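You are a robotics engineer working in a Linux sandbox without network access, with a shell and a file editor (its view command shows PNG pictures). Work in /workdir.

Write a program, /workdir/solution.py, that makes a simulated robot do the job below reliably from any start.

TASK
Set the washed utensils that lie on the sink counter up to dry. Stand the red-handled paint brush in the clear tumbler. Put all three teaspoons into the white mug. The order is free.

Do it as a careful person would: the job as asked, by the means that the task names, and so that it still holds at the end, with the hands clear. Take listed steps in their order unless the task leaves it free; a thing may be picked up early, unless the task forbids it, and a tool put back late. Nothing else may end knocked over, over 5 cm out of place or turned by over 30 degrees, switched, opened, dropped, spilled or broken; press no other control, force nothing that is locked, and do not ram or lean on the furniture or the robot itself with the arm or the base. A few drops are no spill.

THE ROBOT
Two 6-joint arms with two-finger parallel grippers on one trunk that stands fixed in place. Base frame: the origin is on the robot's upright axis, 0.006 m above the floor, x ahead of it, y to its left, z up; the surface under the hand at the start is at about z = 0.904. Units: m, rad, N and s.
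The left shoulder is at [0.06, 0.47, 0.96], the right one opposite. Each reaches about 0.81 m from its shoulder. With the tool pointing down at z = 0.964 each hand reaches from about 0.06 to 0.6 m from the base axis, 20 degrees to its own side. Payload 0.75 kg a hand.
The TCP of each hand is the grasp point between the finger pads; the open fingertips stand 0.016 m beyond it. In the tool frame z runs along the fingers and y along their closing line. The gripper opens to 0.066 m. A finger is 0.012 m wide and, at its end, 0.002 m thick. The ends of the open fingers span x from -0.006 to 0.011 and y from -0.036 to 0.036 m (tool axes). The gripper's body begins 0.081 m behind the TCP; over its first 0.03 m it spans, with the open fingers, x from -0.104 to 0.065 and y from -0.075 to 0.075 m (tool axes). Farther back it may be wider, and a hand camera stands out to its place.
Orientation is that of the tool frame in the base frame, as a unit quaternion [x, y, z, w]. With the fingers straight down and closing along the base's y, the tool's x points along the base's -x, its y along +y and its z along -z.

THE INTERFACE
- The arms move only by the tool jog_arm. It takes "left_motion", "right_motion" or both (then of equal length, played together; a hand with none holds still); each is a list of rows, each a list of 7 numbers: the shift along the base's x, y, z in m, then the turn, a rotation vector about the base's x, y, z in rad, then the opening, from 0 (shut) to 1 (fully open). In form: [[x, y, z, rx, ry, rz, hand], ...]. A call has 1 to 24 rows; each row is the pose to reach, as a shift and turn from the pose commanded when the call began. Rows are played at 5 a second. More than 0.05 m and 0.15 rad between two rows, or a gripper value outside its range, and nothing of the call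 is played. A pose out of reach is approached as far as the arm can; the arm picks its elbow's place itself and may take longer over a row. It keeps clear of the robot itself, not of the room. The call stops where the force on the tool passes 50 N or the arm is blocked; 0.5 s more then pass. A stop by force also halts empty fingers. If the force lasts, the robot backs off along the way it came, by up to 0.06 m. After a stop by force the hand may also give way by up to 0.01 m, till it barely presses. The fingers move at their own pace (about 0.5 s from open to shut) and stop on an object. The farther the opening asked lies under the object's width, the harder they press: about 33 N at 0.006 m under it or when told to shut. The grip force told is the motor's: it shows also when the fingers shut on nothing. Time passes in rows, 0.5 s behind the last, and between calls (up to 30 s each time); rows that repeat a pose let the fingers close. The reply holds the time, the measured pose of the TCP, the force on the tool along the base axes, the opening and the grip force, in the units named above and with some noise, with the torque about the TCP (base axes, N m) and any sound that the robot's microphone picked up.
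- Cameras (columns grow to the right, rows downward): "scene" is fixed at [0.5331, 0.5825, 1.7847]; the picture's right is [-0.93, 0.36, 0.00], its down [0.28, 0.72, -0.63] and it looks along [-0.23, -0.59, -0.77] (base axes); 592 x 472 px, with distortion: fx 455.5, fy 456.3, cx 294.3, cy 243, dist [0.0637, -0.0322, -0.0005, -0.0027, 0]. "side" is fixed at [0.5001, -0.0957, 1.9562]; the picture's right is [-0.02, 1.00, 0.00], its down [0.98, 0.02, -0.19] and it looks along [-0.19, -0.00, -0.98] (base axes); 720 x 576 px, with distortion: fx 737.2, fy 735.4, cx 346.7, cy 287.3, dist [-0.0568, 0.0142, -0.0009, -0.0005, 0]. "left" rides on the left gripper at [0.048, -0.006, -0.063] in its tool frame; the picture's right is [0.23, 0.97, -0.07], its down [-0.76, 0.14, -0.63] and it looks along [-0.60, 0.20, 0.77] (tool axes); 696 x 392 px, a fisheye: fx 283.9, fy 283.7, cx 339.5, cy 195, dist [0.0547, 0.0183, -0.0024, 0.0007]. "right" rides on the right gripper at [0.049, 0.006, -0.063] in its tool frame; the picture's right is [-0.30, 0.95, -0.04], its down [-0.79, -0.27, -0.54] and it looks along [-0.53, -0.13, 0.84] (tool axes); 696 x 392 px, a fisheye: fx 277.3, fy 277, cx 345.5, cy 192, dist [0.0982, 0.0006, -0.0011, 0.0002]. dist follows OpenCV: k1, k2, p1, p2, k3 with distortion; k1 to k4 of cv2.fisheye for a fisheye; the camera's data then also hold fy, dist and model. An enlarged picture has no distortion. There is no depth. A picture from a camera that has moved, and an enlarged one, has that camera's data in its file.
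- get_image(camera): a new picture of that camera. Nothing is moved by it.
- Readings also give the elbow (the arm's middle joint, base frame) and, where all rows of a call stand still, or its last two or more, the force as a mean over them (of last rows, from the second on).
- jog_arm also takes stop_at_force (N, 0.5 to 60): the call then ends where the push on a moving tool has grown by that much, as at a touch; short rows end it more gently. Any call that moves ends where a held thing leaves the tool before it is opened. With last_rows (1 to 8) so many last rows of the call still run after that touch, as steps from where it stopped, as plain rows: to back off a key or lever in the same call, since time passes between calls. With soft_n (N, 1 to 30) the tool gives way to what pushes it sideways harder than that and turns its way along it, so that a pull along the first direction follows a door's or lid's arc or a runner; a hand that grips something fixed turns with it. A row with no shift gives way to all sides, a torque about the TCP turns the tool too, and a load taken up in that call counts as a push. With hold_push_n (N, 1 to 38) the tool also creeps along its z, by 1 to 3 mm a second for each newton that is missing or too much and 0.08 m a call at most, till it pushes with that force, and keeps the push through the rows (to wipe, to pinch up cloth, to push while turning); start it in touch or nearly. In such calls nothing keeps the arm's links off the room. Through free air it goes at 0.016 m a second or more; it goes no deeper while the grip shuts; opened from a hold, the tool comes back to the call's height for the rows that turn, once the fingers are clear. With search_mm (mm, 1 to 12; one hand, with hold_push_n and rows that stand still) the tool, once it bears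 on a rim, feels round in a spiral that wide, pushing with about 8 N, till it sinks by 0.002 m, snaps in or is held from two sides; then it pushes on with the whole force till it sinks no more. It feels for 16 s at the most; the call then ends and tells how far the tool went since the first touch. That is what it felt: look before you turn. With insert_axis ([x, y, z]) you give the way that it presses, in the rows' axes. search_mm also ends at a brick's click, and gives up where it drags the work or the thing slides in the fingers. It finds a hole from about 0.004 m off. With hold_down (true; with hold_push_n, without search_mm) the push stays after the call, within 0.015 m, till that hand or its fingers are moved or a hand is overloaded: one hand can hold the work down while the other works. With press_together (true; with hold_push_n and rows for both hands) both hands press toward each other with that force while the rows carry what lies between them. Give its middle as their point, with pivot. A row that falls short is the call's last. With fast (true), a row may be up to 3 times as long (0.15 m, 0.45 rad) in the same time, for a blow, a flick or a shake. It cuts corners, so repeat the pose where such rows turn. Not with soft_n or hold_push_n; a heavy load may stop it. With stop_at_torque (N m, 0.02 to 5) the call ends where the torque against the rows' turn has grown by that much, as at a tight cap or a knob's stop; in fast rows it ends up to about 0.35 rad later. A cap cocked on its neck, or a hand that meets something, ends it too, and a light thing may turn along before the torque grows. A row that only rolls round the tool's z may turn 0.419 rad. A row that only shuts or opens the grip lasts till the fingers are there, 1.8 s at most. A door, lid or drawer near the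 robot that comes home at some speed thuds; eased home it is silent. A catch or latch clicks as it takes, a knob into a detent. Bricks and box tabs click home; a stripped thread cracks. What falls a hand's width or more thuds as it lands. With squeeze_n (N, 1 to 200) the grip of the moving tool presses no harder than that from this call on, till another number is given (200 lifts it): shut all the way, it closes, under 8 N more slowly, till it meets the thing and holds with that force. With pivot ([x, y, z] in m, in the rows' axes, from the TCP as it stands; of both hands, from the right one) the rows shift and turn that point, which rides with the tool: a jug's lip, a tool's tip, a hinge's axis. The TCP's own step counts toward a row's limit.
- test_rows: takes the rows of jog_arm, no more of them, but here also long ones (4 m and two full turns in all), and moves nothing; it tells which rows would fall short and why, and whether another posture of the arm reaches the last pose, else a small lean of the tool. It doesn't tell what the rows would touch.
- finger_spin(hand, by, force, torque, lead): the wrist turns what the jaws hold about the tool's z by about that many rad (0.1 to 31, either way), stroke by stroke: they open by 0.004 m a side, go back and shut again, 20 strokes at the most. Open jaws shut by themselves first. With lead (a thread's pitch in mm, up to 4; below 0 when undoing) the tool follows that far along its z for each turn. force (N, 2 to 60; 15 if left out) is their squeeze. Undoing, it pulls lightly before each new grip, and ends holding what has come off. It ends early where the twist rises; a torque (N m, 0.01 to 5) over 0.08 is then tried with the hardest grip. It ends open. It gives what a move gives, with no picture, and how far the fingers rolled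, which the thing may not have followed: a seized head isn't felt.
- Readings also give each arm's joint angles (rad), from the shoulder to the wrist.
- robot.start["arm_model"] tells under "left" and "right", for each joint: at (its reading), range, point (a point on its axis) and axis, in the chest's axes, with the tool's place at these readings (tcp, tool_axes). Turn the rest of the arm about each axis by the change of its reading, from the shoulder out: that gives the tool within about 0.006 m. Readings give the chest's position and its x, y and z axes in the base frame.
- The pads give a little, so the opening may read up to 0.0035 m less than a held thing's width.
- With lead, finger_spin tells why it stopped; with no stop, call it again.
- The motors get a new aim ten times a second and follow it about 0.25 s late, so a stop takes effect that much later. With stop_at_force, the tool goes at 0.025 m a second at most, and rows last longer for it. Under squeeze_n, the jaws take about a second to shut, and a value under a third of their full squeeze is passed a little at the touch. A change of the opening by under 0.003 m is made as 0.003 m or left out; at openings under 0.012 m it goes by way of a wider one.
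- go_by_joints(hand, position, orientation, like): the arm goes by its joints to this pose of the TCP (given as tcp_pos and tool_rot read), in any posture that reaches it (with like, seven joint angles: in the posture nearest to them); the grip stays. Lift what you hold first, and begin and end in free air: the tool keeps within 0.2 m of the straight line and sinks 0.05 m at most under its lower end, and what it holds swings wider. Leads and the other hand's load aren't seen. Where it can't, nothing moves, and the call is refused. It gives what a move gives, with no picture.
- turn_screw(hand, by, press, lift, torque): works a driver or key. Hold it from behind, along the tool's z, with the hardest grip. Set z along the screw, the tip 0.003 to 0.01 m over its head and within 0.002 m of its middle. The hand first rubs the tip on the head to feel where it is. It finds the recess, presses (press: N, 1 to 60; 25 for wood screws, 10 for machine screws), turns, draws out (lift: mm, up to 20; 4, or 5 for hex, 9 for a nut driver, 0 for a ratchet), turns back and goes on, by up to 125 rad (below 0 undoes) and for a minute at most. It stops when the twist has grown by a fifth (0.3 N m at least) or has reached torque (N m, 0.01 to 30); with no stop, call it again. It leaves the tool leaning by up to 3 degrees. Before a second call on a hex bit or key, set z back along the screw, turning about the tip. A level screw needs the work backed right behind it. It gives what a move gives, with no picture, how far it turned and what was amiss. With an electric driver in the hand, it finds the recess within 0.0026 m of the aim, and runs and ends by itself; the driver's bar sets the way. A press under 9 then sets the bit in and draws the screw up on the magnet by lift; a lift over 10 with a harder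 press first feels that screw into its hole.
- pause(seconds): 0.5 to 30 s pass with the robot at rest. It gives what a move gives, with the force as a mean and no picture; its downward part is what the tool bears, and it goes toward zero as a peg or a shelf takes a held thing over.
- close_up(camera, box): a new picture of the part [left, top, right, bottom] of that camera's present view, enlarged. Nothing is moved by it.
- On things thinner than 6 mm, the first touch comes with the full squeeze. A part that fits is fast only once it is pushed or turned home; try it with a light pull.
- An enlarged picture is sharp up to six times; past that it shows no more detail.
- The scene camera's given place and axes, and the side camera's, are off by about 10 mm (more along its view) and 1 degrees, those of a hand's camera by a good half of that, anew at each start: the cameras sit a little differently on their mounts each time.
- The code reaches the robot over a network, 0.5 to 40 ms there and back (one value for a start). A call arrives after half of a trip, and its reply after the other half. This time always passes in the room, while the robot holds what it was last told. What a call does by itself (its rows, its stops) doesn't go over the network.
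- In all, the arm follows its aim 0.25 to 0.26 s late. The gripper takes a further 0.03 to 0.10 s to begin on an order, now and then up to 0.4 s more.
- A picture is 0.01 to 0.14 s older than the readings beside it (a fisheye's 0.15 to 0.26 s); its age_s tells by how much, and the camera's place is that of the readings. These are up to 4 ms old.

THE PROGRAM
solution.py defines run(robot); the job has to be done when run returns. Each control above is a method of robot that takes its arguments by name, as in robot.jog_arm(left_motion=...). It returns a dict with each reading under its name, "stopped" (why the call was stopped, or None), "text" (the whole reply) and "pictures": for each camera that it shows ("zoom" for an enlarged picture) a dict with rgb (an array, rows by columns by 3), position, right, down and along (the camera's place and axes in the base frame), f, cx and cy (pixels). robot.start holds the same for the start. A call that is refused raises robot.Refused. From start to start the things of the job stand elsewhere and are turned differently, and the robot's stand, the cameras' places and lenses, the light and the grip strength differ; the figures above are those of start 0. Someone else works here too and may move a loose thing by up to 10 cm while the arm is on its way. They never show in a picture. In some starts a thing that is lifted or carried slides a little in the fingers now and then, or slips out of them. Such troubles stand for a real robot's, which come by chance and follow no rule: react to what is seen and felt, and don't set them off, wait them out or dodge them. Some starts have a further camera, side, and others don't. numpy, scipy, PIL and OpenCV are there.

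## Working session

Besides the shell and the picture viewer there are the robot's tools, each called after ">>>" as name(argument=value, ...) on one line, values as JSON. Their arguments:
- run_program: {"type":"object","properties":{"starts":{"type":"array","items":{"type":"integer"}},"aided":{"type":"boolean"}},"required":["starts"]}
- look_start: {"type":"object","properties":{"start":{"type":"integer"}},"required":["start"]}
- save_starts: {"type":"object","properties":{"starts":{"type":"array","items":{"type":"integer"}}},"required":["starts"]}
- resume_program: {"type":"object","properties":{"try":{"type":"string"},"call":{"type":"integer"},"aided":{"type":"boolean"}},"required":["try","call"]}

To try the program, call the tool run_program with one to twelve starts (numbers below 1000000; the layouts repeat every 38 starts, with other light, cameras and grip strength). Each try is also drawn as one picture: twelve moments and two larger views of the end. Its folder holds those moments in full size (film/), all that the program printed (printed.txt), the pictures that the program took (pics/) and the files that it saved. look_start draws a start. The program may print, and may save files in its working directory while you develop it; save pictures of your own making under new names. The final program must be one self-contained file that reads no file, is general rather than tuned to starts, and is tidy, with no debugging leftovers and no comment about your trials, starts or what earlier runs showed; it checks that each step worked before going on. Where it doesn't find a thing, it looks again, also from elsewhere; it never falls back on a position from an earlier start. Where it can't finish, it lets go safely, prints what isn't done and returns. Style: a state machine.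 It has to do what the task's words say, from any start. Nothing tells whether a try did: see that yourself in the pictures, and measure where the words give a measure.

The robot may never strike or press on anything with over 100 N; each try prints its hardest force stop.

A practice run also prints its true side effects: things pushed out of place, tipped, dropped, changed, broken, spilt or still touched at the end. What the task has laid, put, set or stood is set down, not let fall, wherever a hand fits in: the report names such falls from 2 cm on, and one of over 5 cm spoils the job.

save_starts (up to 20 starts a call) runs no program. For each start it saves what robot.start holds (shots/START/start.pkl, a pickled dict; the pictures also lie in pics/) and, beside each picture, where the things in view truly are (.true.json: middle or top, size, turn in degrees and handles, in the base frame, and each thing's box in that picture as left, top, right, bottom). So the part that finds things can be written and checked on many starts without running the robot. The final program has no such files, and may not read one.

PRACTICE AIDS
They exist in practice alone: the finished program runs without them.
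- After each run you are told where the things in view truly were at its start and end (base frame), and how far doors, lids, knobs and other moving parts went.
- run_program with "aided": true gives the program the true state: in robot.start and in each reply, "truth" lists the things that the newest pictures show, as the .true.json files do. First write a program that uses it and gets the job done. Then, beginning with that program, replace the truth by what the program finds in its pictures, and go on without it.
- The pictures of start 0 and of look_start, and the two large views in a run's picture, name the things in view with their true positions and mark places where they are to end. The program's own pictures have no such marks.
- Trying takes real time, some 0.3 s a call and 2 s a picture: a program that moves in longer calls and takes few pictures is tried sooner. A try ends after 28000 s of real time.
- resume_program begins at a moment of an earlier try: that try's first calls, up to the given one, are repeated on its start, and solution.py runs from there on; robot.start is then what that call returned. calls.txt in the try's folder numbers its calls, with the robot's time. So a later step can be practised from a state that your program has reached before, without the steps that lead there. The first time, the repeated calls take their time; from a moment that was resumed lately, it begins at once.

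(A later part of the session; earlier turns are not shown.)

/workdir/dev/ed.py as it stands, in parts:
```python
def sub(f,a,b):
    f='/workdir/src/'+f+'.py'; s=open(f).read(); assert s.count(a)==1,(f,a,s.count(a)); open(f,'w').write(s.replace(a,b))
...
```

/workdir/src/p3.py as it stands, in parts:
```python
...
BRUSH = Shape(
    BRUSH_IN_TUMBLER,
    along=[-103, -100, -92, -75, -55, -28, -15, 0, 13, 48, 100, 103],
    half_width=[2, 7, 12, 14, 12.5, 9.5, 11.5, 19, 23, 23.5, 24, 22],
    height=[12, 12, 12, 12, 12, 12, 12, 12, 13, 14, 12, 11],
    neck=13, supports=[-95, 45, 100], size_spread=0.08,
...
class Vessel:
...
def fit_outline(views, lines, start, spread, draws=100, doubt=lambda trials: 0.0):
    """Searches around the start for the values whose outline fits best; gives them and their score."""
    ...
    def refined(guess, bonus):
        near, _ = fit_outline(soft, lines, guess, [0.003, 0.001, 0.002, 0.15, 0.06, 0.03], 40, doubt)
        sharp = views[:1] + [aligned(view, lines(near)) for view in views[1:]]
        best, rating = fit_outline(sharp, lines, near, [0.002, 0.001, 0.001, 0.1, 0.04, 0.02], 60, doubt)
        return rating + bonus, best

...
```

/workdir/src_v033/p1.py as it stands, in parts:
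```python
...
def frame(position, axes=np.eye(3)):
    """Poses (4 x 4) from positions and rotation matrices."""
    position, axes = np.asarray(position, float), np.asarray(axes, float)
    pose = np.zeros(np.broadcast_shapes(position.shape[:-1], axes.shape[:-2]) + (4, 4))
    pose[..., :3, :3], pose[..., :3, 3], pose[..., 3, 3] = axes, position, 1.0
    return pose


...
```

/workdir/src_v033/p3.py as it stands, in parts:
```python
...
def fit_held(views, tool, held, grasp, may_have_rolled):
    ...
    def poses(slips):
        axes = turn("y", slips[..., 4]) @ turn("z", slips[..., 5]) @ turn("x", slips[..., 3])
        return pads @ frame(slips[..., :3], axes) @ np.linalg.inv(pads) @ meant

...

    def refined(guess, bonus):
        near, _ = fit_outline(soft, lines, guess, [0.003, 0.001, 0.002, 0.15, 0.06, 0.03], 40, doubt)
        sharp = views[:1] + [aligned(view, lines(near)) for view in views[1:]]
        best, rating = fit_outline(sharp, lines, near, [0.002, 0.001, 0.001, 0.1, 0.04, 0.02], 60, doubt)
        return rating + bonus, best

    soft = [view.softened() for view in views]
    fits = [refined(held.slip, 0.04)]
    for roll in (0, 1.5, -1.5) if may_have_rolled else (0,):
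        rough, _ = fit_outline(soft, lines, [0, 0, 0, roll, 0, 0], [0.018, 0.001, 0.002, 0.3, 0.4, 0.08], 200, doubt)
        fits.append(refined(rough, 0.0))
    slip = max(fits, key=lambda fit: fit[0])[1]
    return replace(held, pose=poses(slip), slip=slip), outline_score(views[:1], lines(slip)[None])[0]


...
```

```bash
cd /workdir && cat src/p7.py
```

```text
# ---------------------------------------------------------------- the job

class State(Enum):
    LOCATE = auto()     # find the work and choose the arm
    SURVEY = auto()     # look the counter over from several places
    CHOOSE = auto()     # take stock, and plan for the next utensil
    APPROACH = auto()   # go over it and see that it is still there
    GRASP = auto()      # take it, lift it and see that it came along
    PULL = auto()       # drag it nearer, if it lies too far off for a good grasp
    CARRY = auto()      # bring it over its vessel
    AIM = auto()        # see how it sits in the fingers, and that the vessel is still there
    INSERT = auto()     # lower it to the bottom
    RELEASE = auto()    # let go and draw back
    SET_DOWN = auto()   # lay it on the counter, for a better grasp or to give up
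    LET_GO = auto()     # put it down where the hand is, if there is no way to a better place
    RECOVER = auto()    # get clear after a stopped move or after pictures that make no sense
    FINISH = auto()


class Job:
    MOST_STEPS = 130
    MOST_TRIES_AT_A_SPOT = 4
    MOST_IDLE_SURVEYS = 3
    MOST_AIMS = 7
    MOST_ALARMS = 2
    MOST_SET_DOWNS = 4

    def __init__(self, robot):
        self.robot, self.random = robot, np.random.default_rng(0)
        self.fixed_cameras = [name for name in ("scene", "side") if name in robot.start["pictures"]]
        self.arm = self.idle_arm = self.calibration = self.hand = self.eyes = self.home = None
        self.spots = self.centre = self.scene = None
        self.target = self.held = self.grasp = self.best_grasp = None
        self.direct = self.sits_badly = False
        self.way_in, self.way_out = [], []
        self.released, self.standing = dict.fromkeys(GOALS, 0), dict.fromkeys(GOALS, 0)
        self.unseen = {}    # where a utensil may lean that was let go in a vessel and hasn't been seen since
        self.missed_at, self.idle_surveys, self.aims, self.alarms, self.set_downs = [], 0, 0, 0, 0

    def run(self):
        state = State.LOCATE
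        for _ in range(self.MOST_STEPS):
            state = self.step(state)
            if state is State.FINISH:
                break
        for state in [State.RECOVER, State.SET_DOWN] * 2 + [State.LET_GO]:
            if self.held:
                self.step(state)
        self.step(State.FINISH)
        print("Not done: " + "; ".join(self.left_to_do()) if self.left_to_do() else "Done.")

    def step(self, state):
        try:
            return getattr(self, "do_" + state.name.lower())()
        except (Halted, self.robot.Refused, ValueError, cv2.error) as trouble:
            print(f"Step {state.name} was cut short: {trouble}")
            return State.RECOVER if self.hand else State.LOCATE

    # ---- what is known

    def left_to_do(self):
        return [f"{goal.count - count} x {goal.utensil} not in the {goal.vessel}"
                for goal, count in self.standing.items() if count < goal.count]

    def take_stock(self):
        """Spoons in the mug hide each other, so those count too that were let go in it and lie nowhere else."""
        for goal in GOALS:
            seen, lying = (sum(u.goal is goal for u in group) for group in (self.scene.standing, self.scene.lying))
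            self.released[goal] = min(max(self.released[goal], seen), goal.count - lying)
            self.standing[goal] = self.released[goal] if seen else 0
            if seen >= self.released[goal]:
                self.unseen.pop(goal, None)

    def space(self, without=None):
        scene = self.scene
        points = [utensil.body for utensil in scene.lying + scene.standing if utensil is not without]
        return Space(self.arm, scene.room, scene.vessels, [*points, scene.mug_handle, *self.unseen.values()])

    def insertion(self, utensil, grasps):
        """Spoons that are already in the mug take up room at its bottom."""
        rise = utensil.goal.rise + 0.008 * self.released[utensil.goal]
        return plan_insertion(self.space(utensil), utensil, grasps, self.scene.vessel(utensil.goal.vessel), rise)

    def misses(self, utensil):
        """How often the hand has set out for this spot without getting the utensil."""
        return sum(length(utensil.pose[:3, 3] - spot) < 0.012 for spot in self.missed_at)

    def least_score(self):
        """How well the target's outline has to fit; less well once a survey has found it at the same spot again."""
        return 0.55 if self.misses(self.target) < 2 else 0.42

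    def plans_for(self, utensil):
        """Plans as (cost, utensil, grasp, best grasp, direct): straight into the vessel, or by way of a better place.

        After a failure, chance brings other grasps to the fore.
        """
        space, misses, options = self.space(utensil), self.misses(utensil), grasp_options(utensil, True)
        ideal = self.insertion(utensil, options) if misses < self.MOST_TRIES_AT_A_SPOT else None
        if not ideal:
            return
        chance = 2 * (misses + max(self.set_downs - 1, 0))
        for_vessel, for_moving = (
            [replace(grasp, cost=grasp.cost + 4 * misses + self.random.uniform(0, chance))
             for grasp in workable(space, utensil, grasps)]
            for grasps in (options, grasp_options(utensil, False) + pull_options(space, utensil)))
        direct = self.insertion(utensil, for_vessel)
        if direct:
            yield direct[0], utensil, direct[1], ideal[1], True
        if for_moving:
            move = min(for_moving, key=lambda grasp: grasp.cost)
            yield ideal[0] + move.cost + 1.5 + 4 * self.set_downs, utensil, move, ideal[1], False

    def present_grasps(self):
        """The grasp as it is, and as it was meant, if that gives the utensil nearly the same direction."""
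        actual, tip = np.linalg.inv(self.held.pose), self.held.tip[None]
        meant = frame((place(actual, tip) - place(self.grasp.tool, tip))[0]) @ self.grasp.tool
        grasps = [Grasp(actual, self.grasp.width, 0.0), Grasp(meant, self.grasp.width, 2.0)]
        return grasps if length(actual[0, :3] - meant[0, :3]) < 0.1 else grasps[:1]

    def check_held(self, views):
        """Updates the held utensil's place in the fingers, or finds it gone."""
        hand = self.hand
        rolled = hand.opening < 0.75 * self.grasp.width
        seen, score = fit_held(views, hand.tool, self.held, self.grasp, rolled)
        log('held', dump(self, views, 'held', held=(seen.goal.utensil, seen.pose, seen.size, self.held.pose), rims=[v.rim for v in self.scene.vessels]), f'{score:.2f} open {hand.opening*1e3:.1f} tip', ((seen.tip - self.held.tip) * 1e3).round(), f'roll {np.degrees(np.arcsin(seen.pose[1, 2])):.0f}')
        if hand.opening < 0.0008:
            over_vessel = self.over_vessel()
            if self.held.shape is BRUSH or not self.moves_along(seen):
                self.released[self.held.goal] += over_vessel
                self.held = None
                hand.set_fingers(self.grasp.width + RELEASE_GAP)
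                return False
        if score > 0.45:
            self.held = seen
        self.sits_badly = (rolled or score < 0.33) and self.set_downs < self.MOST_SET_DOWNS
        return True

    def moves_along(self, spoon):
        """Shut fingers may yet hold a thin handle by its faces: then it keeps its place in the picture."""
        self.hand.glide(self.hand.tool @ frame([0, 0.008, -0.012]), SLOW)
        score = outline_score([self.eyes.from_hand()], place(self.hand.tool, spoon.points)[None])[0]
        log('again', score)
        return score > 0.42

    def alarm(self):
        """Something seems to have been moved. True unless the surveys keep finding all in its place."""
        self.alarms += 1
        return self.alarms <= self.MOST_ALARMS

    def vessel_shift(self, views, vessel, reach=0.004):
        """None if the vessel has gone from its place."""
        shift = rim_shift(views, vessel, reach)
        return np.zeros(3) if shift is None and not self.alarm() else shift

    def held_tip(self):
        return place(self.hand.tool, self.held.tip[None])[0]

    def over_vessel(self):
        vessel = self.scene.vessel(self.held.goal.vessel)
        return int(length((self.held_tip() - vessel.centre)[:2]) < vessel.radius)

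    def travel(self, space, goal):
        path = find_route(space, self.hand.q, goal, self.hand.opening, self.held)
        if path is None: log('NOROUTE', dump(self, [], 'noroute', pack=(space, goal, self.held)))
        if path is not None:
            self.hand.follow(path, CARRYING if self.held else FAST)
        return path is not None

    # ---- the states

    def do_locate(self):
        start, sides = self.robot.start, ["left", "right"]
        if self.spots is None:
            self.spots = red_spots([View(name, start["pictures"][name]) for name in self.fixed_cameras]
                                   + [View(side, hand_picture(self.robot, side)) for side in sides])
            self.spots += [vector(0.45, start[side + "_tcp_pos"][1] / 2, 0) for side in sides]
        if not self.spots or self.scene and not self.travel(self.space(), self.home):
            return State.FINISH
        self.centre, self.scene = self.spots.pop(0), None
        sides.sort(key=lambda side: length(self.centre - start[side + "_tcp_pos"]))
        self.arm, idle = (Arm(start, side) for side in sides)
        elbow, wrist, tool = idle.links(idle.joints(idle.from_base(tool_pose(start, idle.side))))
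        self.idle_arm = np.vstack([np.linspace(elbow, wrist, 15), place(tool, hand_points(FULL_OPENING))])
        self.calibration = Calibration(start, self.arm, self.fixed_cameras)
        self.hand = Hand(self.robot, self.hand.readings if self.hand else start, self.arm, self.calibration)
        self.eyes, self.home = Eyes(self.robot, self.hand), self.hand.q
        return State.SURVEY

    def do_survey(self):
        earlier = self.scene
        if not self.held and self.hand.asked_opening < FULL_OPENING:
            self.hand.set_fingers(FULL_OPENING)
        views = self.eyes.from_room(self.centre, 0.33 if earlier else 0.42) + [self.eyes.from_hand()]
        taken, space = [self.hand.q], earlier and self.space()
        for count in (7,) if earlier else (0, 5, 5):
            if count:
                for q in choose_looks(space, views[-1], taken, count, self.random, self.hand.opening, self.held):
                    if self.travel(space, q):
                        views.append(self.eyes.from_hand())
                        taken.append(self.hand.q)
                if not earlier:
                    self.centre = space.room.targets().mean(0)
            grid = Grid(self.centre, 0.5, 1.25 * MM)
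            self.calibration.improve(views, grid, not earlier)
            space = Space(self.arm, Room(views, grid, self.arm.shoulder, self.idle_arm, earlier and earlier.room), [])
        spoons_expected = SPOONS_IN_MUG.count - self.released[SPOONS_IN_MUG] - bool(self.held)
        self.scene = Scene(views, space.room, earlier.vessels if earlier else [], spoons_expected)
        self.take_stock()
        log('survey', dump(self, views, lines=[u.points for u in self.scene.lying + self.scene.standing], rims=[v.rim for v in self.scene.vessels]), [(u.goal.utensil, u.pose[:2, 3]) for u in self.scene.lying], [u.goal.utensil for u in self.scene.standing], [(v.name, v.rim[:2]) for v in self.scene.vessels])
        if not earlier and not self.scene.lying and not self.scene.vessels:
            return State.LOCATE
        return State.CARRY if self.held else State.CHOOSE

    def do_choose(self):
        for goal in GOALS:
            plans = [plan for utensil in self.scene.lying if utensil.goal is goal and self.scene.vessel(goal.vessel)
                     for plan in self.plans_for(utensil)]
            if plans:
                log('plans', [(round(float(p[0]), 1), desc(p[2]), p[4] or desc(p[3])) for p in sorted(plans, key=lambda plan: plan[0])[:3]])
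                _, self.target, self.grasp, self.best_grasp, self.direct = min(plans, key=lambda plan: plan[0])
                self.missed_at.append(self.target.pose[:3, 3])
                return State.APPROACH
        if self.scene.lying: log('NOPLAN', dump(self, [], 'noplan', pack=light(self.scene)))
        self.idle_surveys += 1
        return State.SURVEY if self.left_to_do() and self.idle_surveys <= self.MOST_IDLE_SURVEYS else State.FINISH

    def do_approach(self):
        hover = backed_off(self.target.pose @ self.grasp.tool, HOVER)
        self.hand.set_fingers(self.grasp.opening)
        if not self.travel(self.space(), self.arm.joints(hover)):
            return State.SURVEY
        views = self.eyes.from_all(self.target.pose[:3, 3], 0.25)
        seen, score = fit_lying(views[:1], self.target, 0.006)
        log('hover', dump(self, views, 'hover', lying=(seen.goal.utensil, seen.pose, seen.size), rims=[v.rim for v in self.scene.vessels]), f'{score:.2f}', ((seen.pose - self.target.pose)[:2, 3] * 1e3).round(1))
        if score < self.least_score() or any(self.vessel_shift(views, vessel) is None for vessel in self.scene.vessels):
            return State.SURVEY
        self.target.pose = seen.pose
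        return State.PULL if self.grasp.pulls else State.GRASP

    def do_pull(self):
        hand, tool = self.hand, self.target.pose @ self.grasp.tool
        hand.touch_down(tool)
        hand.glide(pulled(hand.tool), CREEP)
        hand.glide(frame(0.04 * UP) @ hand.tool, SLOW)
        return State.SURVEY

    def do_grasp(self):
        hand, tool = self.hand, self.target.pose @ self.grasp.tool
        hand.touch_down(frame(-hand.tip_height(tool) * UP) @ tool)
        hand.straddle(self.grasp.width)
        views = [self.eyes.from_hand()]
        log('down', dump(self, views, 'down', lying=(self.target.goal.utensil, self.target.pose, self.target.size)), f'{fit_lying(views, self.target, 0.004)[1]:.2f}')
        if fit_lying(views, self.target, 0.004)[1] < self.least_score() - 0.08:
            return State.RECOVER
        hand.pinch()
        log('shut', round(hand.opening * 1e3, 1), hand.readings[self.arm.side + '_gripper_force'], f'tip {hand.tip_height(hand.tool)*1e3:.1f} off', ((np.linalg.inv(tool) @ hand.tool)[:3, 3] * 1e3).round(1))
        self.scene.lying.remove(self.target)
        self.held, self.aims = replace(self.target, pose=np.linalg.inv(self.grasp.tool)), 0
        hand.glide(backed_off(tool, 0.035), SLOW)
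        if not self.check_held(self.eyes.from_all(hand.tool[:3, 3])):
            return State.RECOVER
        self.missed_at.pop()
        return State.CARRY if self.direct else State.SET_DOWN

    def do_carry(self):
        self.aims += 1
        if self.sits_badly or self.aims > self.MOST_AIMS:
            return State.SET_DOWN
        plan = self.insertion(self.held, self.present_grasps())
        log('carry', plan and (round(float(plan[0]), 1), (plan[2][-1] @ self.held.pose)[:3, 0]))
        if not plan or not self.travel(self.space(), self.arm.joints(plan[2][0])):
            return State.SET_DOWN
        self.way_in = plan[2]
        return State.AIM

    def do_aim(self):
        vessel, tip = self.scene.vessel(self.held.goal.vessel), self.held.tip
        views = self.eyes.from_all(vessel.rim[:3] + 0.05 * UP)
        if not self.check_held(views):
            return State.RECOVER
        shift = self.vessel_shift(views, vessel)
        if shift is None:
            return State.SURVEY
        if self.sits_badly or length(self.held.tip - tip) > 0.004 + 0.002 * self.aims:
            return State.CARRY
        self.way_in = frame(shift) @ self.way_in
        return State.INSERT

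    def do_insert(self):
        hand, vessel = self.hand, self.scene.vessel(self.held.goal.vessel)
        self.way_out = list(self.way_in)
        for tool in self.way_in[[1, 3]]:
            hand.glide(tool, SLOW)
        if self.held.shape is BRUSH:
            hand.squeeze = hand.LIGHT_SQUEEZE     # lets it turn in the fingers as it meets the tumbler
        hand.glide(self.way_in[-1], CREEP)
        views = self.eyes.from_all(vessel.rim[:3])
        log('bottom', dump(self, views, 'bottom', rim=vessel.rim, held=(self.held.goal.utensil, self.held.pose, self.held.size)), hand.opening, ((hand.tool - self.way_in[-1])[:3, 3] * 1e3).round())
        shift = self.vessel_shift(views, vessel, 0.014)
        if shift is None or length(shift) > 0.022 or hand.tool[2, 3] > self.way_in[-1, 2, 3] + 0.02:
            return State.RECOVER
        return State.RELEASE

    def do_release(self):
        goal = self.held.goal
        self.released[goal] += 1
        self.unseen[goal] = may_lean(self.held, self.hand.tool @ self.held.pose, self.scene.vessel(goal.vessel))
        self.held, self.way_out, self.alarms, self.set_downs = None, [withdrawn(self.hand.tool)], 0, 0
        self.hand.set_fingers(self.grasp.width + RELEASE_GAP, 4)
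        self.hand.glide(self.way_out[0], SLOW)
        self.way_out = []
        return State.SURVEY

    def do_set_down(self):
        hand, space = self.hand, self.space()
        options = set_down_options(space, self.held, self.grasp.width, self.best_grasp, hand.q)[:40:8]
        for spot, tool in options + [(self.target.pose, self.target.pose @ self.grasp.tool)]:
            if self.travel(space, self.arm.joints(backed_off(tool, 0.035))):
                break
        else:
            return State.SURVEY
        tip, views = self.held.tip, self.eyes.from_all(hand.tool[:3, 3])
        if not self.check_held(views):
            return State.RECOVER
        self.aims += 1
        if length(self.held.tip - tip) > 0.009 + 0.003 * self.aims:
            return State.SET_DOWN
        for view, part in product(views, (self.held.shape.handle, self.held.shape.head)):
            view.hide(place(hand.tool @ self.held.pose, part * self.held.size))
        if not self.scene.still_bare(views, self.held.outlines(spot)) and self.alarm():
            return State.SURVEY
        hand.touch_down(resting(tool, self.held, self.grasp.width))
        laid, self.held = replace(self.held, pose=spot), None
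        self.set_downs += 1
        hand.set_fingers(self.grasp.width + RELEASE_GAP, 3)
        hand.glide(backed_off(hand.tool, HOVER), SLOW)
        seen, score = fit_lying([self.eyes.from_hand()], laid, 0.008)
        log('laid', f'{score:.2f}', ((seen.pose - laid.pose)[:2, 3] * 1e3).round(1))
        if score < 0.55:
            return State.SURVEY
        self.scene.lying.append(seen)
        return State.CHOOSE

    def do_let_go(self):
        hand = self.hand
        path = straight(self.arm, hand.q, resting(hand.tool, self.held, self.grasp.width))
        free = np.cumprod(self.space().clearance(path, hand.opening, self.held) > 0).sum()
        hand.glide(self.arm.tool(path[max(free - 1, 0)]), CREEP)
        self.held = None
        hand.set_fingers(self.grasp.width + RELEASE_GAP, 4)
        hand.glide(backed_off(hand.tool, HOVER), SLOW)
        return State.FINISH

    def do_recover(self):
        hand = self.hand
        hand.squeeze = hand.FIRM_SQUEEZE
        if self.way_out:
            for tool in self.way_out[::-1]:
                if tool[2, 3] > hand.tool[2, 3]:
                    hand.glide(tool, SLOW)
            self.way_out = []
        elif hand.tip_height(hand.tool) < 0.05:
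            hand.glide(backed_off(hand.tool, 0.04), SLOW)
        else:
            hand.retrace()
        if self.held:
            self.check_held(self.eyes.from_all(hand.tool[:3, 3]))
        return State.SURVEY

    def do_finish(self):
        if self.scene:
            self.travel(self.space(), self.home)
        return State.FINISH


def run(robot):
    Job(robot).run()
```

```bash
cd /workdir && sed -n 1,260p src/p3.py
```

```text
# ---------------------------------------------------------------- the things

@dataclass(frozen=True)
class Grip:
    at: float           # place along the utensil
    top: float          # how high the utensil is there
    cost: float         # how ill it suits putting the utensil into its vessel


@dataclass(frozen=True)
class Goal:
    utensil: str
    count: int
    vessel: str
    floor: float        # height of the vessel's inner bottom
    rise: float         # how far over the bottom the lower end is aimed
    lower_end: int      # the end that goes in: 1 for the head, -1 for the handle
    easy_spin: float    # how far it may well be turned from leaning with its flat side
    stances: tuple      # lean, distance of the lower end from the axis against that lean, and cost


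SPOONS_IN_MUG = Goal("teaspoon", 3, "mug", 0.007, 0.003, 1, 0.7, (
    (0.45, 0.02, 0.0), (0.3, 0.02, 0.3), (0.15, 0.02, 0.9), (0.03, 0.02, 2.5), (-0.25, -0.005, 6.0)))
# The brush is top-heavy: it is laid against the rim, since it could tip the tumbler by falling there.
BRUSH_IN_TUMBLER = Goal("paint brush", 1, "tumbler", 0.014, -0.003, -1, 0.45, (
    (0.6, 0.024, 0.0), (0.53, 0.019, 5.0), (0.42, 0.012, 15.0)))
GOALS = (SPOONS_IN_MUG, BRUSH_IN_TUMBLER)


class Shape:
    """A kind of utensil as it lies, with x from its handle to its head. The profile is given in mm."""

    def __init__(self, goal, along, half_width, height, neck, supports, size_spread, grips):
        self.goal, self.size_spread, self.grips = goal, size_spread, grips
        self.profile = MM * np.array([along, half_width, height], float)
        side = self.profile.T
        ring = np.vstack([side, side[::-1] * [1, -1, 1], side[:1]])
        run = np.r_[0, np.cumsum(length(np.diff(ring, axis=0)))]
        self.points = np.stack([np.interp(np.linspace(0, run[-1], 81), run, column) for column in ring.T], -1)
        self.handle, self.head = self.points[self.points[:, 0] < neck * MM], self.points[self.points[:, 0] > neck * MM]
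        self.supports = MM * vector(supports, 0, 0)
        self.tip = vector(goal.lower_end * side[-1, 0], 0, min(self.section(goal.lower_end)[1], 0.008))

    def section(self, at):
        """Width and height at a place along the utensil."""
        return 2 * np.interp(at, *self.profile[:2]), np.interp(at, *self.profile[::2])


SPOON = Shape(
    SPOONS_IN_MUG,
    along=[-70, -66, -56, -44, -30, -15, 0, 10, 18, 23, 26, 29, 33, 39, 46, 54, 61, 66, 70],
    half_width=[1.2, 4.3, 4.1, 3.9, 3.6, 2.7, 1.9, 1.7, 1.6, 2.9, 4.5, 8, 11.5, 13.8, 14.2, 13.2, 10.5, 7.5, 1.5],
    height=[1.5, 2, 2.5, 3, 4.7, 8, 11.5, 13, 13.5, 12, 10, 9.5, 9, 9, 9, 9.5, 9.7, 9.5, 9.5],
    neck=22, supports=[-68, 42, 50], size_spread=0.0,
    grips=[Grip(-0.03, 0.005, 0.5), Grip(-0.022, 0.0065, 0.0), Grip(-0.012, 0.0087, 0.0), Grip(-0.005, 0.0103, 3.0)])

SPOON_FACE_DOWN = Shape(
    SPOONS_IN_MUG, *SPOON.profile[:2] / MM, height=15.5 - [0.078, 0, 1] @ SPOON.profile / MM,
    neck=22, supports=[18, 68], size_spread=0.0,
    grips=[Grip(-0.03, 0.0135, 0.5), Grip(-0.022, 0.011, 0.0), Grip(-0.012, 0.008, 0.0), Grip(-0.005, 0.006, 3.0)])

BRUSH = Shape(
    BRUSH_IN_TUMBLER,
    along=[-103, -100, -92, -75, -55, -28, -15, 0, 13, 48, 100, 103],
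    half_width=[2, 7, 12, 14, 12.5, 9.5, 11.5, 19, 23, 23.5, 24, 22],
    height=[12, 12, 12, 12, 12, 12, 12, 12, 13, 14, 12, 11],
    neck=13, supports=[-95, 45, 100], size_spread=0.08,
    grips=[Grip(0.028, 0.015, 0.0), Grip(-0.028, 0.0145, 2.5)])


@dataclass(eq=False)
class Utensil:
    """A utensil; the pose of one that is held is given in the tool frame."""
    shape: Shape
    pose: np.ndarray
    size: float = 1.0
    slip: tuple = (0.0,) * 6    # how far it has shifted and turned in the fingers

    @property
    def goal(self):
        return self.shape.goal

    @property
    def points(self):
        return self.outlines(self.pose)

    @property
    def body(self):
        """The outline, filled with points."""
        return place(self.pose, np.vstack([self.shape.points * [1, part, 1] for part in (1, 0.6, 0.2)]) * self.size)

    @property
    def tip(self):
        """The end that goes into the vessel."""
        return place(self.pose, self.shape.tip[None] * self.size)[0]

    def outlines(self, poses):
        return place(poses, self.shape.points * self.size)


@dataclass(eq=False)
class Vessel:
    """An upright round thing, given by the middle line of its rim: x, y, height and radius."""
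    name: str
    rim: np.ndarray
    seen_by: set        # the cameras from which the room doesn't hide it

    @property
    def centre(self):
        return vector(*self.rim[:2], 0.0)

    @property
    def height(self):
        return self.rim[2]

    @property
    def radius(self):
        return self.rim[3]


CIRCLE = compass(np.linspace(0, 2 * np.pi, 49))
YAWS = np.radians(np.arange(0, 360, 6))


def rim_lines(trials):
    """Circles from rows of x, y, height and radius."""
    return trials[..., None, :3] + trials[..., None, 3:] * CIRCLE


# ---------------------------------------------------------------- finding things

def sample(image, pixels):
    return cv2.remap(image, pixels, None, cv2.INTER_LINEAR)


def outline_score(views, lines):
    """How well each polyline follows edges in the views: about 0 by chance, 1 at the best."""
    total, seen = 0.0, 0.0
    for view in views:
        pixels = view.project(lines)
        middle, (dx, dy) = (pixels[:, 1:] + pixels[:, :-1]) / 2, np.moveaxis(np.diff(pixels, axis=1), -1, 0)
        edges = sample(view.edges, middle)
        along = (edges[..., 0] * (dx * dx - dy * dy) + edges[..., 1] * 2 * dx * dy) / (dx * dx + dy * dy + 1e-6)
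        total, seen = total + along.mean(1), seen + sample(view.clear, middle).mean(1)
    return total / np.maximum(seen, 0.4 * len(views))


def fit_outline(views, lines, start, spread, draws=100, doubt=lambda trials: 0.0):
    """Searches around the start for the values whose outline fits best; gives them and their score."""
    random, best = np.random.default_rng(0), np.asarray(start, float)
    for shrink in 0.55 ** np.arange(5):
        trials = np.vstack([best, best + shrink * random.uniform(-1, 1, (draws * len(best), len(best))) * spread])
        scores = outline_score(views, lines(trials)) - doubt(trials)
        best = trials[scores.argmax()]
    return best, scores.max()


def fit_lying(views, utensil, reach):
    def poses(trials):
        return utensil.pose @ frame(vector(trials[..., 0], trials[..., 1], 0), turn("z", trials[..., 2]))

    def lines(trials):
        return place(poses(trials), utensil.shape.points * trials[:, 3, None, None])

    best, score = fit_outline(views, lines, [0, 0, 0, utensil.size], [reach, reach, 0.08, utensil.shape.size_spread])
    return Utensil(utensil.shape, poses(best), best[3]), score


def aligned(view, line):
    """The view, shifted by the few millimetres that make the line fit it best."""
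    shift, _ = fit_outline([view], lambda trials: line + trials[:, None] @ view.pose[:3, :2].T, [0, 0], 0.004)
    twin = copy(view)
    twin.pose = view.pose @ frame([*-shift, 0])
    return twin


def fit_held(views, tool, held, grasp, may_have_rolled):
    """The utensil as it now sits in the fingers, and its score in the hand camera's view, which comes first.

    Large slips are believed more for the brush, whose outline is hard to mistake, and less for what
    has rolled onto its edge and shows little of its outline.
    """
    meant, leeway = np.linalg.inv(grasp.tool), 3 if held.shape is BRUSH else 1
    at = grasp.tool[0] @ [0.003, 0, 0.01, 1] + np.array([-0.006, 0.006])
    ends = place(meant, vector(at, 0, held.shape.section(at)[1]))
    pads = frame(ends.mean(0), turn("y", np.arctan2(ends[0, 2] - ends[1, 2], ends[1, 0] - ends[0, 0])))

    def poses(slips):
        axes = turn("y", slips[..., 4]) @ turn("z", slips[..., 5]) @ turn("x", slips[..., 3])
        return pads @ frame([0, 0, 0], axes) @ frame(slips[..., :3]) @ np.linalg.inv(pads) @ meant

    def lines(slips):
        return held.outlines(tool @ poses(slips))

    def doubt(slips):
        bounds = [0.035, 0.012, 0.008, np.inf, 0.55, 0.35] if may_have_rolled else [0.09, 0.025, 0.02, 3.0, 1.3, 0.8]
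        return ((slips / bounds / leeway) ** 2).sum(-1)

    def refined(guess, bonus):
        near, _ = fit_outline(soft, lines, guess, [0.003, 0.001, 0.002, 0.15, 0.06, 0.03], 40, doubt)
        sharp = views[:1] + [aligned(view, lines(near)) for view in views[1:]]
        best, rating = fit_outline(sharp, lines, near, [0.002, 0.001, 0.001, 0.1, 0.04, 0.02], 60, doubt)
        return rating + bonus, best

    soft, spread = [view.softened() for view in views], [0.018, 0.001, 0.002 * leeway, 0.3, 0.4, 0.08]
    fits = [refined(held.slip, 0.04 / leeway)]
    for turned in [(0, 0), (1.5, 0), (-1.5, 0)] if may_have_rolled else [(0, 0), (0, 0.4), (0, -0.4)]:
        rough, _ = fit_outline(soft, lines, [0, 0, 0, *turned, 0], spread, 200, doubt)
        fits.append(refined(rough, 0.0))
    slip = max(fits, key=lambda fit: fit[0])[1]
    return replace(held, pose=poses(slip), slip=slip), outline_score(views[:1], lines(slip)[None])[0]


def leaning(utensil, tips, way, lean, spin):
    """Poses of the utensil standing on these tips: leaning that way, and spun about its own length."""
    upright = turn("z", np.pi) @ turn("y", np.pi / 2) @ turn("z", np.pi * (utensil.goal.lower_end < 0))
    axes = turn("z", way) @ turn("y", lean) @ turn("z", spin) @ upright
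    return frame(tips, axes) @ frame(-utensil.shape.tip * utensil.size)


def may_lean(utensil, pose, vessel):
    """Points that a utensil may come to fill after it is let go at this pose in the vessel."""
    way = bearing(-utensil.goal.lower_end * pose[:3, 0]) + np.linspace(-0.4, 0.4, 5)[:, None]
    offset = np.array([0.015, 0.03])
    tips = vessel.centre + utensil.goal.floor * UP - offset[:, None] * compass(way)
    lean = np.arctan2(vessel.radius - 0.005 + offset, vessel.height - utensil.goal.floor)
    return utensil.outlines(leaning(utensil, tips, way, lean, 0.0)).reshape(-1, 3)


def over_the_wall(view, vessel):
    """The view without what the vessel's near wall hides, unless that is of glass."""
    twin, rim = copy(view), rim_lines(vessel.rim)
    if vessel.name != "tumbler":
        twin.hide(np.vstack([rim, rim * [1, 1, 0]]), rim if view.pose[2, 3] > vessel.height else None)
    return twin


def find_standing(views, vessel, utensil):
    """The utensils like this one that stand on the vessel's bottom and lean on its rim."""
    def poses(trials):
        tips = vessel.centre + trials[..., :3]
        along = unit(vessel.rim[:3] + vector(trials[..., 3], trials[..., 4], 0) - tips)
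        return leaning(utensil, tips, bearing(along), np.arccos(along[..., 2]), trials[..., 5])

    def lines(trials):
        return utensil.outlines(poses(trials))

    views = [over_the_wall(view, vessel) for view in views]
    way, aside, out, rise, inset, spin = np.random.default_rng(0).uniform(
        [0, -1, 0.01, 0, 0, -1], [2 * np.pi, 1, 0.03, 0.01, 0.014, 1], (12000, 6)).T
    trials = np.c_[(utensil.goal.floor + rise)[:, None] * UP - out[:, None] * compass(way + aside**3),
                   (vessel.radius - inset)[:, None] * compass(way)[:, :2], np.pi * spin**3]
    rough_lines, found = lines(trials)[:, ::2], []
    for _ in range(utensil.goal.count):
        likeliest = np.argsort(outline_score([view.softened() for view in views], rough_lines))[-8:]
        best, score = max((fit_outline(views, lines, guess, [0.005, 0.005, 0.004, 0.003, 0.003, 0.4], 60)
                           for guess in trials[likeliest]), key=lambda fit: fit[1])
        if score < 0.32:
```

```bash
cd /workdir && cat dev/t62.py && cat dev/lib.py | head -80 && cat dev/ed.py && cat src/devtail.py
```

```text
from lib import *
from multiprocessing import Pool
import itertools
D=pickle.load(open('/tmp/bh.pkl','rb'))
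def seq(items):
    out=[]; held=None
    for o in items:
        d=load(o['f']); T=d['arm'].tool(d['q']); _,P,size=d['held'][:3]
        if held is None:
            u=Utensil(BRUSH,np.eye(4),size); gs=[g for g in grasp_options(u,False) if desc(g).replace('-0','0')==o['g'].replace('-0','0')]
            if not gs: return []
            g=min(gs,key=lambda g:np.abs(g.tool@P-np.eye(4)).sum()); held=replace(u,pose=np.linalg.inv(g.tool))
        t=time.process_time(); seen,sc=fit_held(d['views'],T,held,g,d['opening']<0.75*g.width); t=time.process_time()-t
        if sc>0.45 and o['kind']=='held': held=seen
        old=replace(held,pose=P); e=[np.nan]*2
        if o['truth']:
            b=o['truth'][0]; y,el=np.radians([b['yaw'],b['tilt']]); v=np.array([np.cos(el)*np.cos(y),np.cos(el)*np.sin(y),np.sin(el)]); h=unit(np.array(b['centre'])-b['handles'][0])
            if length(h-v)>0.03: v=h
            e=[length((T@x.pose)[:3,0]-v)*57.3 for x in (old,seen)]
        rim=d['rim'] if 'rim' in d else d['rims'][-1]
        tip=place(T,seen.tip[None])[0]
        out.append((o['f'][14:-4],o['kind'],outline_score(d['views'][:1],place(T,old.points)[None])[0],sc,*e,length((tip-rim[:3])[:2])*1e3,tip[2]*1e3,t))
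    return out
G=[list(v) for k,v in itertools.groupby(D,lambda o:(o['f'].split('/')[3],o['g']))]
with Pool(2) as p: R=sum(p.map(seq,G,1),[])
np.set_printoptions(precision=2)
for kind in ('held','bottom'):
    A=np.array([r[2:] for r in R if r[1]==kind and r[0][0]!='9']); print(kind,len(A),'score old,new, err old,new, tip off, tip z, cpu'); print(np.nanpercentile(A,[0,5,50,95,100],axis=0))
for r in R:
    if r[0][0]=='9' or r[5]>6 or r[3]<(0.52 if r[1]=='held' else 0.4) or r[1]=='bottom' and r[6]>32: print(r[0],np.array(r[2:-1]))
import pickle,time,sys,glob
exec(''.join(open(f).read() for f in sorted(glob.glob('/workdir/src/p[1-9].py'))))
np.set_printoptions(precision=3,suppress=True,linewidth=200)
def unpack(d):
    L=d['lens']; T=d['told']
    v=View(d['camera'],dict(rgb=cv2.imdecode(d['rgb'],1),f=L[0,0],cx=L[0,2],cy=L[1,2],position=T[:3,3],right=T[:3,0],down=T[:3,1],along=T[:3,2]))
    v.pose=d['pose']; v.clear=cv2.imdecode(d['clear'],0).astype(np.float32); v.edges*=v.clear[...,None]
    return v
def load(f):
    d=pickle.load(open(f,'rb')); d['views']=[unpack(v) for v in d['views']]
    d['arm']=Arm(d['start'],d['side']); d['arm'].counter_height=d['z0']; d['grid']=Grid(d['centre'],0.5,1.25*MM)
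    return d
def col(x,n=300): return cv2.resize(cv2.applyColorMap((np.clip(x,0,1)*255).astype(np.uint8),cv2.COLORMAP_TURBO),(n,n),interpolation=cv2.INTER_NEAREST)
def sheet(ims,n,f='/tmp/a.jpg'):
    ims=list(ims)+[ims[0]*0]*(-len(ims)%n); cv2.imwrite(f,np.vstack([np.hstack(ims[i:i+n]) for i in range(0,len(ims),n)]).astype(np.uint8))
SURVEYS=sorted(glob.glob('/workdir/runs/00[78]_start*/001_survey.pkl'),key=lambda f:int(f.split('start')[1].split('/')[0]))
def tag(f): return f.split('start')[1].split('/')[0]
def log(*a): pass
def revive(x):
    if isinstance(x,str) and x.startswith('SHAPE:'): return globals()[x[6:]]
    if isinstance(x,(list,tuple)): return type(x)(revive(v) for v in x)
    if isinstance(x,dict) and 'CLASS' in x:
        c=globals()[x['CLASS']]; o=c.__new__(c); o.__dict__.update({k:revive(v) for k,v in x.items() if k!='CLASS'}); return o
    return x
def desc(g):
    z = g.tool[:3, 2]
    return f"{(g.tool @ [0.003, 0, 0.011, 1])[0]*1e3:.0f}/{np.degrees(np.arcsin(z[0])):.0f}/{np.degrees(np.arctan2(z[1],-z[2])):.0f}"
def dump(*a,**k): pass
light=lambda x:x
FAR=np.array([[5.,5,0]])

def sub(f,a,b):
    f='/workdir/src/'+f+'.py'; s=open(f).read(); assert s.count(a)==1,(f,a,s.count(a)); open(f,'w').write(s.replace(a,b))
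def between(f,a,b,new):
    f='/workdir/src/'+f+'.py'; s=open(f).read(); i=s.index(a); j=s.index(b,i) if b else len(s); open(f,'w').write(s[:i]+new+s[j:])


# ======== development only ========
import pickle, time, signal, traceback
np.set_printoptions(precision=3, suppress=True, linewidth=200)
_T0 = time.time(); _LOG = []; _N = [0]
def log(*a):
    with open('log.txt', 'a') as f: print(f'{time.time()-_T0:5.0f}', *a, file=f)
def pack(v):
    return dict(camera=v.camera, lens=v.lens, told=v.told, pose=v.pose, clear=cv2.imencode('.png', v.clear.astype(np.uint8))[1], rgb=cv2.imencode('.png', v.rgb)[1])
def dump(job, views, name='survey', **more):
    _N[0] += 1
    if 'pack' in more: more['pack'] = plain(more['pack'])
    start = {k: v for k, v in job.robot.start.items() if k != 'pictures'}
    pickle.dump(dict(views=[pack(v) for v in views], start=start, side=job.arm.side, z0=job.arm.counter_height, centre=job.centre, values=job.calibration.values,
                     q=job.hand.q, opening=job.hand.opening, truth=job.robot.truth, **more), open(f'{_N[0]:03d}_{name}.pkl', 'wb'))
    return _N[0]
class Watch:
    def __init__(self, robot):
        self.r, self.start, self.Refused, self.n = robot, robot.start, robot.Refused, 0
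        self.truth = self.start.get('truth')
        if NO_SIDE: self.start['pictures'].pop('side', None)
    def __getattr__(self, name):
        def call(**kw):
            self.n += 1
            if self.n > 1100 or time.time() - _T0 > 6000: raise SystemExit('watchdog')
            r = getattr(self.r, name)(**kw); self.truth = r.get('truth')
            if r.get('stopped') or 'sound' in r['text'] or 'reach' in r['text']: log('CALL', self.n, name, r.get('stopped'), [l for l in r['text'].split('\n') if 'sound' in l or 'reach' in l])
            return r
        return call
_follow = Hand.follow
def _f(self, path, speed):
    _follow(self, path, speed); g = self.arm.tool(np.array(path[-1]))
    log('  move', self.robot.n, 't', self.readings.get('clock'), 'to', g[:3, 3], 'err', ((self.tool[:3, 3] - g[:3, 3]) * 1e3).round(1), 'dq', ((self.q - path[-1]) * 1e3).round().astype(int), 'lead', np.abs(self.command - self.q + self.calibration.offsets).max().round(3), 'F', self.readings[self.arm.side + '_force'])
Hand.follow = _f
def desc(g):
    z = g.tool[:3, 2]
    return 'PULL' * g.pulls + f"{(g.tool @ [0.003, 0, 0.011, 1])[0]*1e3:.0f}/{np.degrees(np.arcsin(z[0])):.0f}/{np.degrees(np.arctan2(z[1],-z[2])):.0f}"
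def plain(x):
    if isinstance(x, Shape): return 'SHAPE:' + next(k for k, v in globals().items() if v is x)
    if isinstance(x, (list, tuple)): return type(x)(plain(v) for v in x)
    if isinstance(x, (Space, Arm, Room, Grid, Vessel, Utensil, Scene, Grasp)):
        return {'CLASS': type(x).__name__, **{k: plain(v) for k, v in vars(x).items() if k not in ('views', 'edges', 'agreement')}}
    return x
light = lambda x: x
_step = Job.step; _SEQ = []
def _s(self, state):
    log('STATE', state.name, self.robot.n); _SEQ.append(state.name[:3].lower())
    return _step(self, state)
Job.step = _s
_run = run
def run(robot):
    try: signal.alarm(6600)
    except Exception as e: print('no alarm', e)
    _run(Watch(robot))
    print(' '.join(_SEQ).replace('cho app gra car aim ins rel sur', 'IN').replace('cho app gra set', 'MOVE'))
    print('real time', round(time.time() - _T0), 'cpu', round(time.process_time()))
```

```bash
cd /workdir/dev && ls /tmp/bh.pkl && export OMP_NUM_THREADS=1 && PYTHONPATH=. python3 - <<'E'
from ed import *
sub('p3','return pads @ frame([0, 0, 0], axes) @ frame(slips[..., :3]) @ np.linalg.inv(pads) @ meant','return pads @ frame(slips[..., :3], axes) @ np.linalg.inv(pads) @ meant')
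sub('p3','''    for turned in [(0, 0), (1.5, 0), (-1.5, 0)] if may_have_rolled else [(0, 0), (0, 0.4), (0, -0.4)]:
        rough, _ = fit_outline(soft, lines, [0, 0, 0, *turned, 0], spread, 200, doubt)''','''    turns = [(1.5, 0), (-1.5, 0)] if may_have_rolled else [(0, 0.4), (0, -0.4)] if held.shape is BRUSH else []
    for roll, pitch in [(0, 0)] + turns:
        rough, _ = fit_outline(soft, lines, [0, 0, 0, roll, pitch, 0], spread, 200, doubt)''')
sub('p3','fits = [refined(held.slip, 0.04 / leeway)]','fits = [refined(held.slip, 0.04)]')
E
time timeout 560 python3 t62.py | head -50
```

```text
/tmp/bh.pkl
held 146 score old,new, err old,new, tip off, tip z, cpu
[[  0.28   0.16   0.04   0.07   0.8   17.06   0.29]
 [  0.49   0.49   0.42   0.46   4.49  23.72   0.3 ]
 [  0.65   0.66   1.78   1.68  74.7   53.79   0.4 ]
 [  0.75   0.75   4.43   4.37 386.74 116.44   0.48]
 [  0.79   0.79  34.77   8.06 469.76 128.61   0.5 ]]
bottom 52 score old,new, err old,new, tip off, tip z, cpu
[[-0.03  0.48  0.35  0.16 14.47  4.54  0.29]
 [ 0.33  0.53  0.69  0.65 15.7   6.57  0.3 ]
 [ 0.54  0.63  1.93  1.77 21.53 13.32  0.4 ]
 [ 0.68  0.73  4.39  4.62 26.48 19.74  0.48]
 [ 0.72  0.74 42.11 45.86 28.66 24.4   0.5 ]]
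024_start38/019_held [ 0.6   0.69  2.41  8.06 95.45 55.48]
028_start17/005_held [ 0.51  0.49  3.77  3.83  7.25 99.88]
028_start23/003_held [  0.28   0.16  34.77   1.6  138.18  27.21]
028_start23/004_held [  0.42   0.4   31.21   0.91   3.4  120.21]
028_start23/005_bottom [-0.03  0.48 42.11 45.86 24.53  8.59]
028_start31/004_held [  0.42   0.44   2.75   1.25 464.46  55.97]
028_start31/006_held [  0.39   0.39   6.19   6.19 469.76  38.7 ]
028_start31/007_held [  0.45   0.48   5.43   0.55 467.4   39.07]
028_start31/012_held [  0.39   0.39   1.27   1.27 468.45  36.25]
030_start34/028_held [ 0.61  0.64  4.79  6.15  2.7  99.68]
030_start4/037_held [  0.5    0.5    1.15   1.14  11.64 109.71]
030_start62/027_held [ 0.55  0.51  1.34  1.66  4.66 91.41]
031_start111/022_held [ 0.45  0.49  2.77  1.25 66.82 30.56]
032_start83/046_held [ 0.61  0.5   1.16  1.23 83.77 52.1 ]
032_start93/038_held [  0.48   0.32   2.39   3.68  12.97 128.61]
934_start182587/025_held [ 0.68  0.68   nan   nan 69.42 25.  ]
934_start182587/028_held [  0.52   0.53    nan    nan 210.67  38.82]
934_start182587/030_held [  0.46   0.66    nan    nan  42.04 102.15]
934_start182587/031_bottom [ 0.17  0.35   nan   nan 85.9  30.55]
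real	0m50.930s
user	1m33.532s
sys	0m4.393s
```

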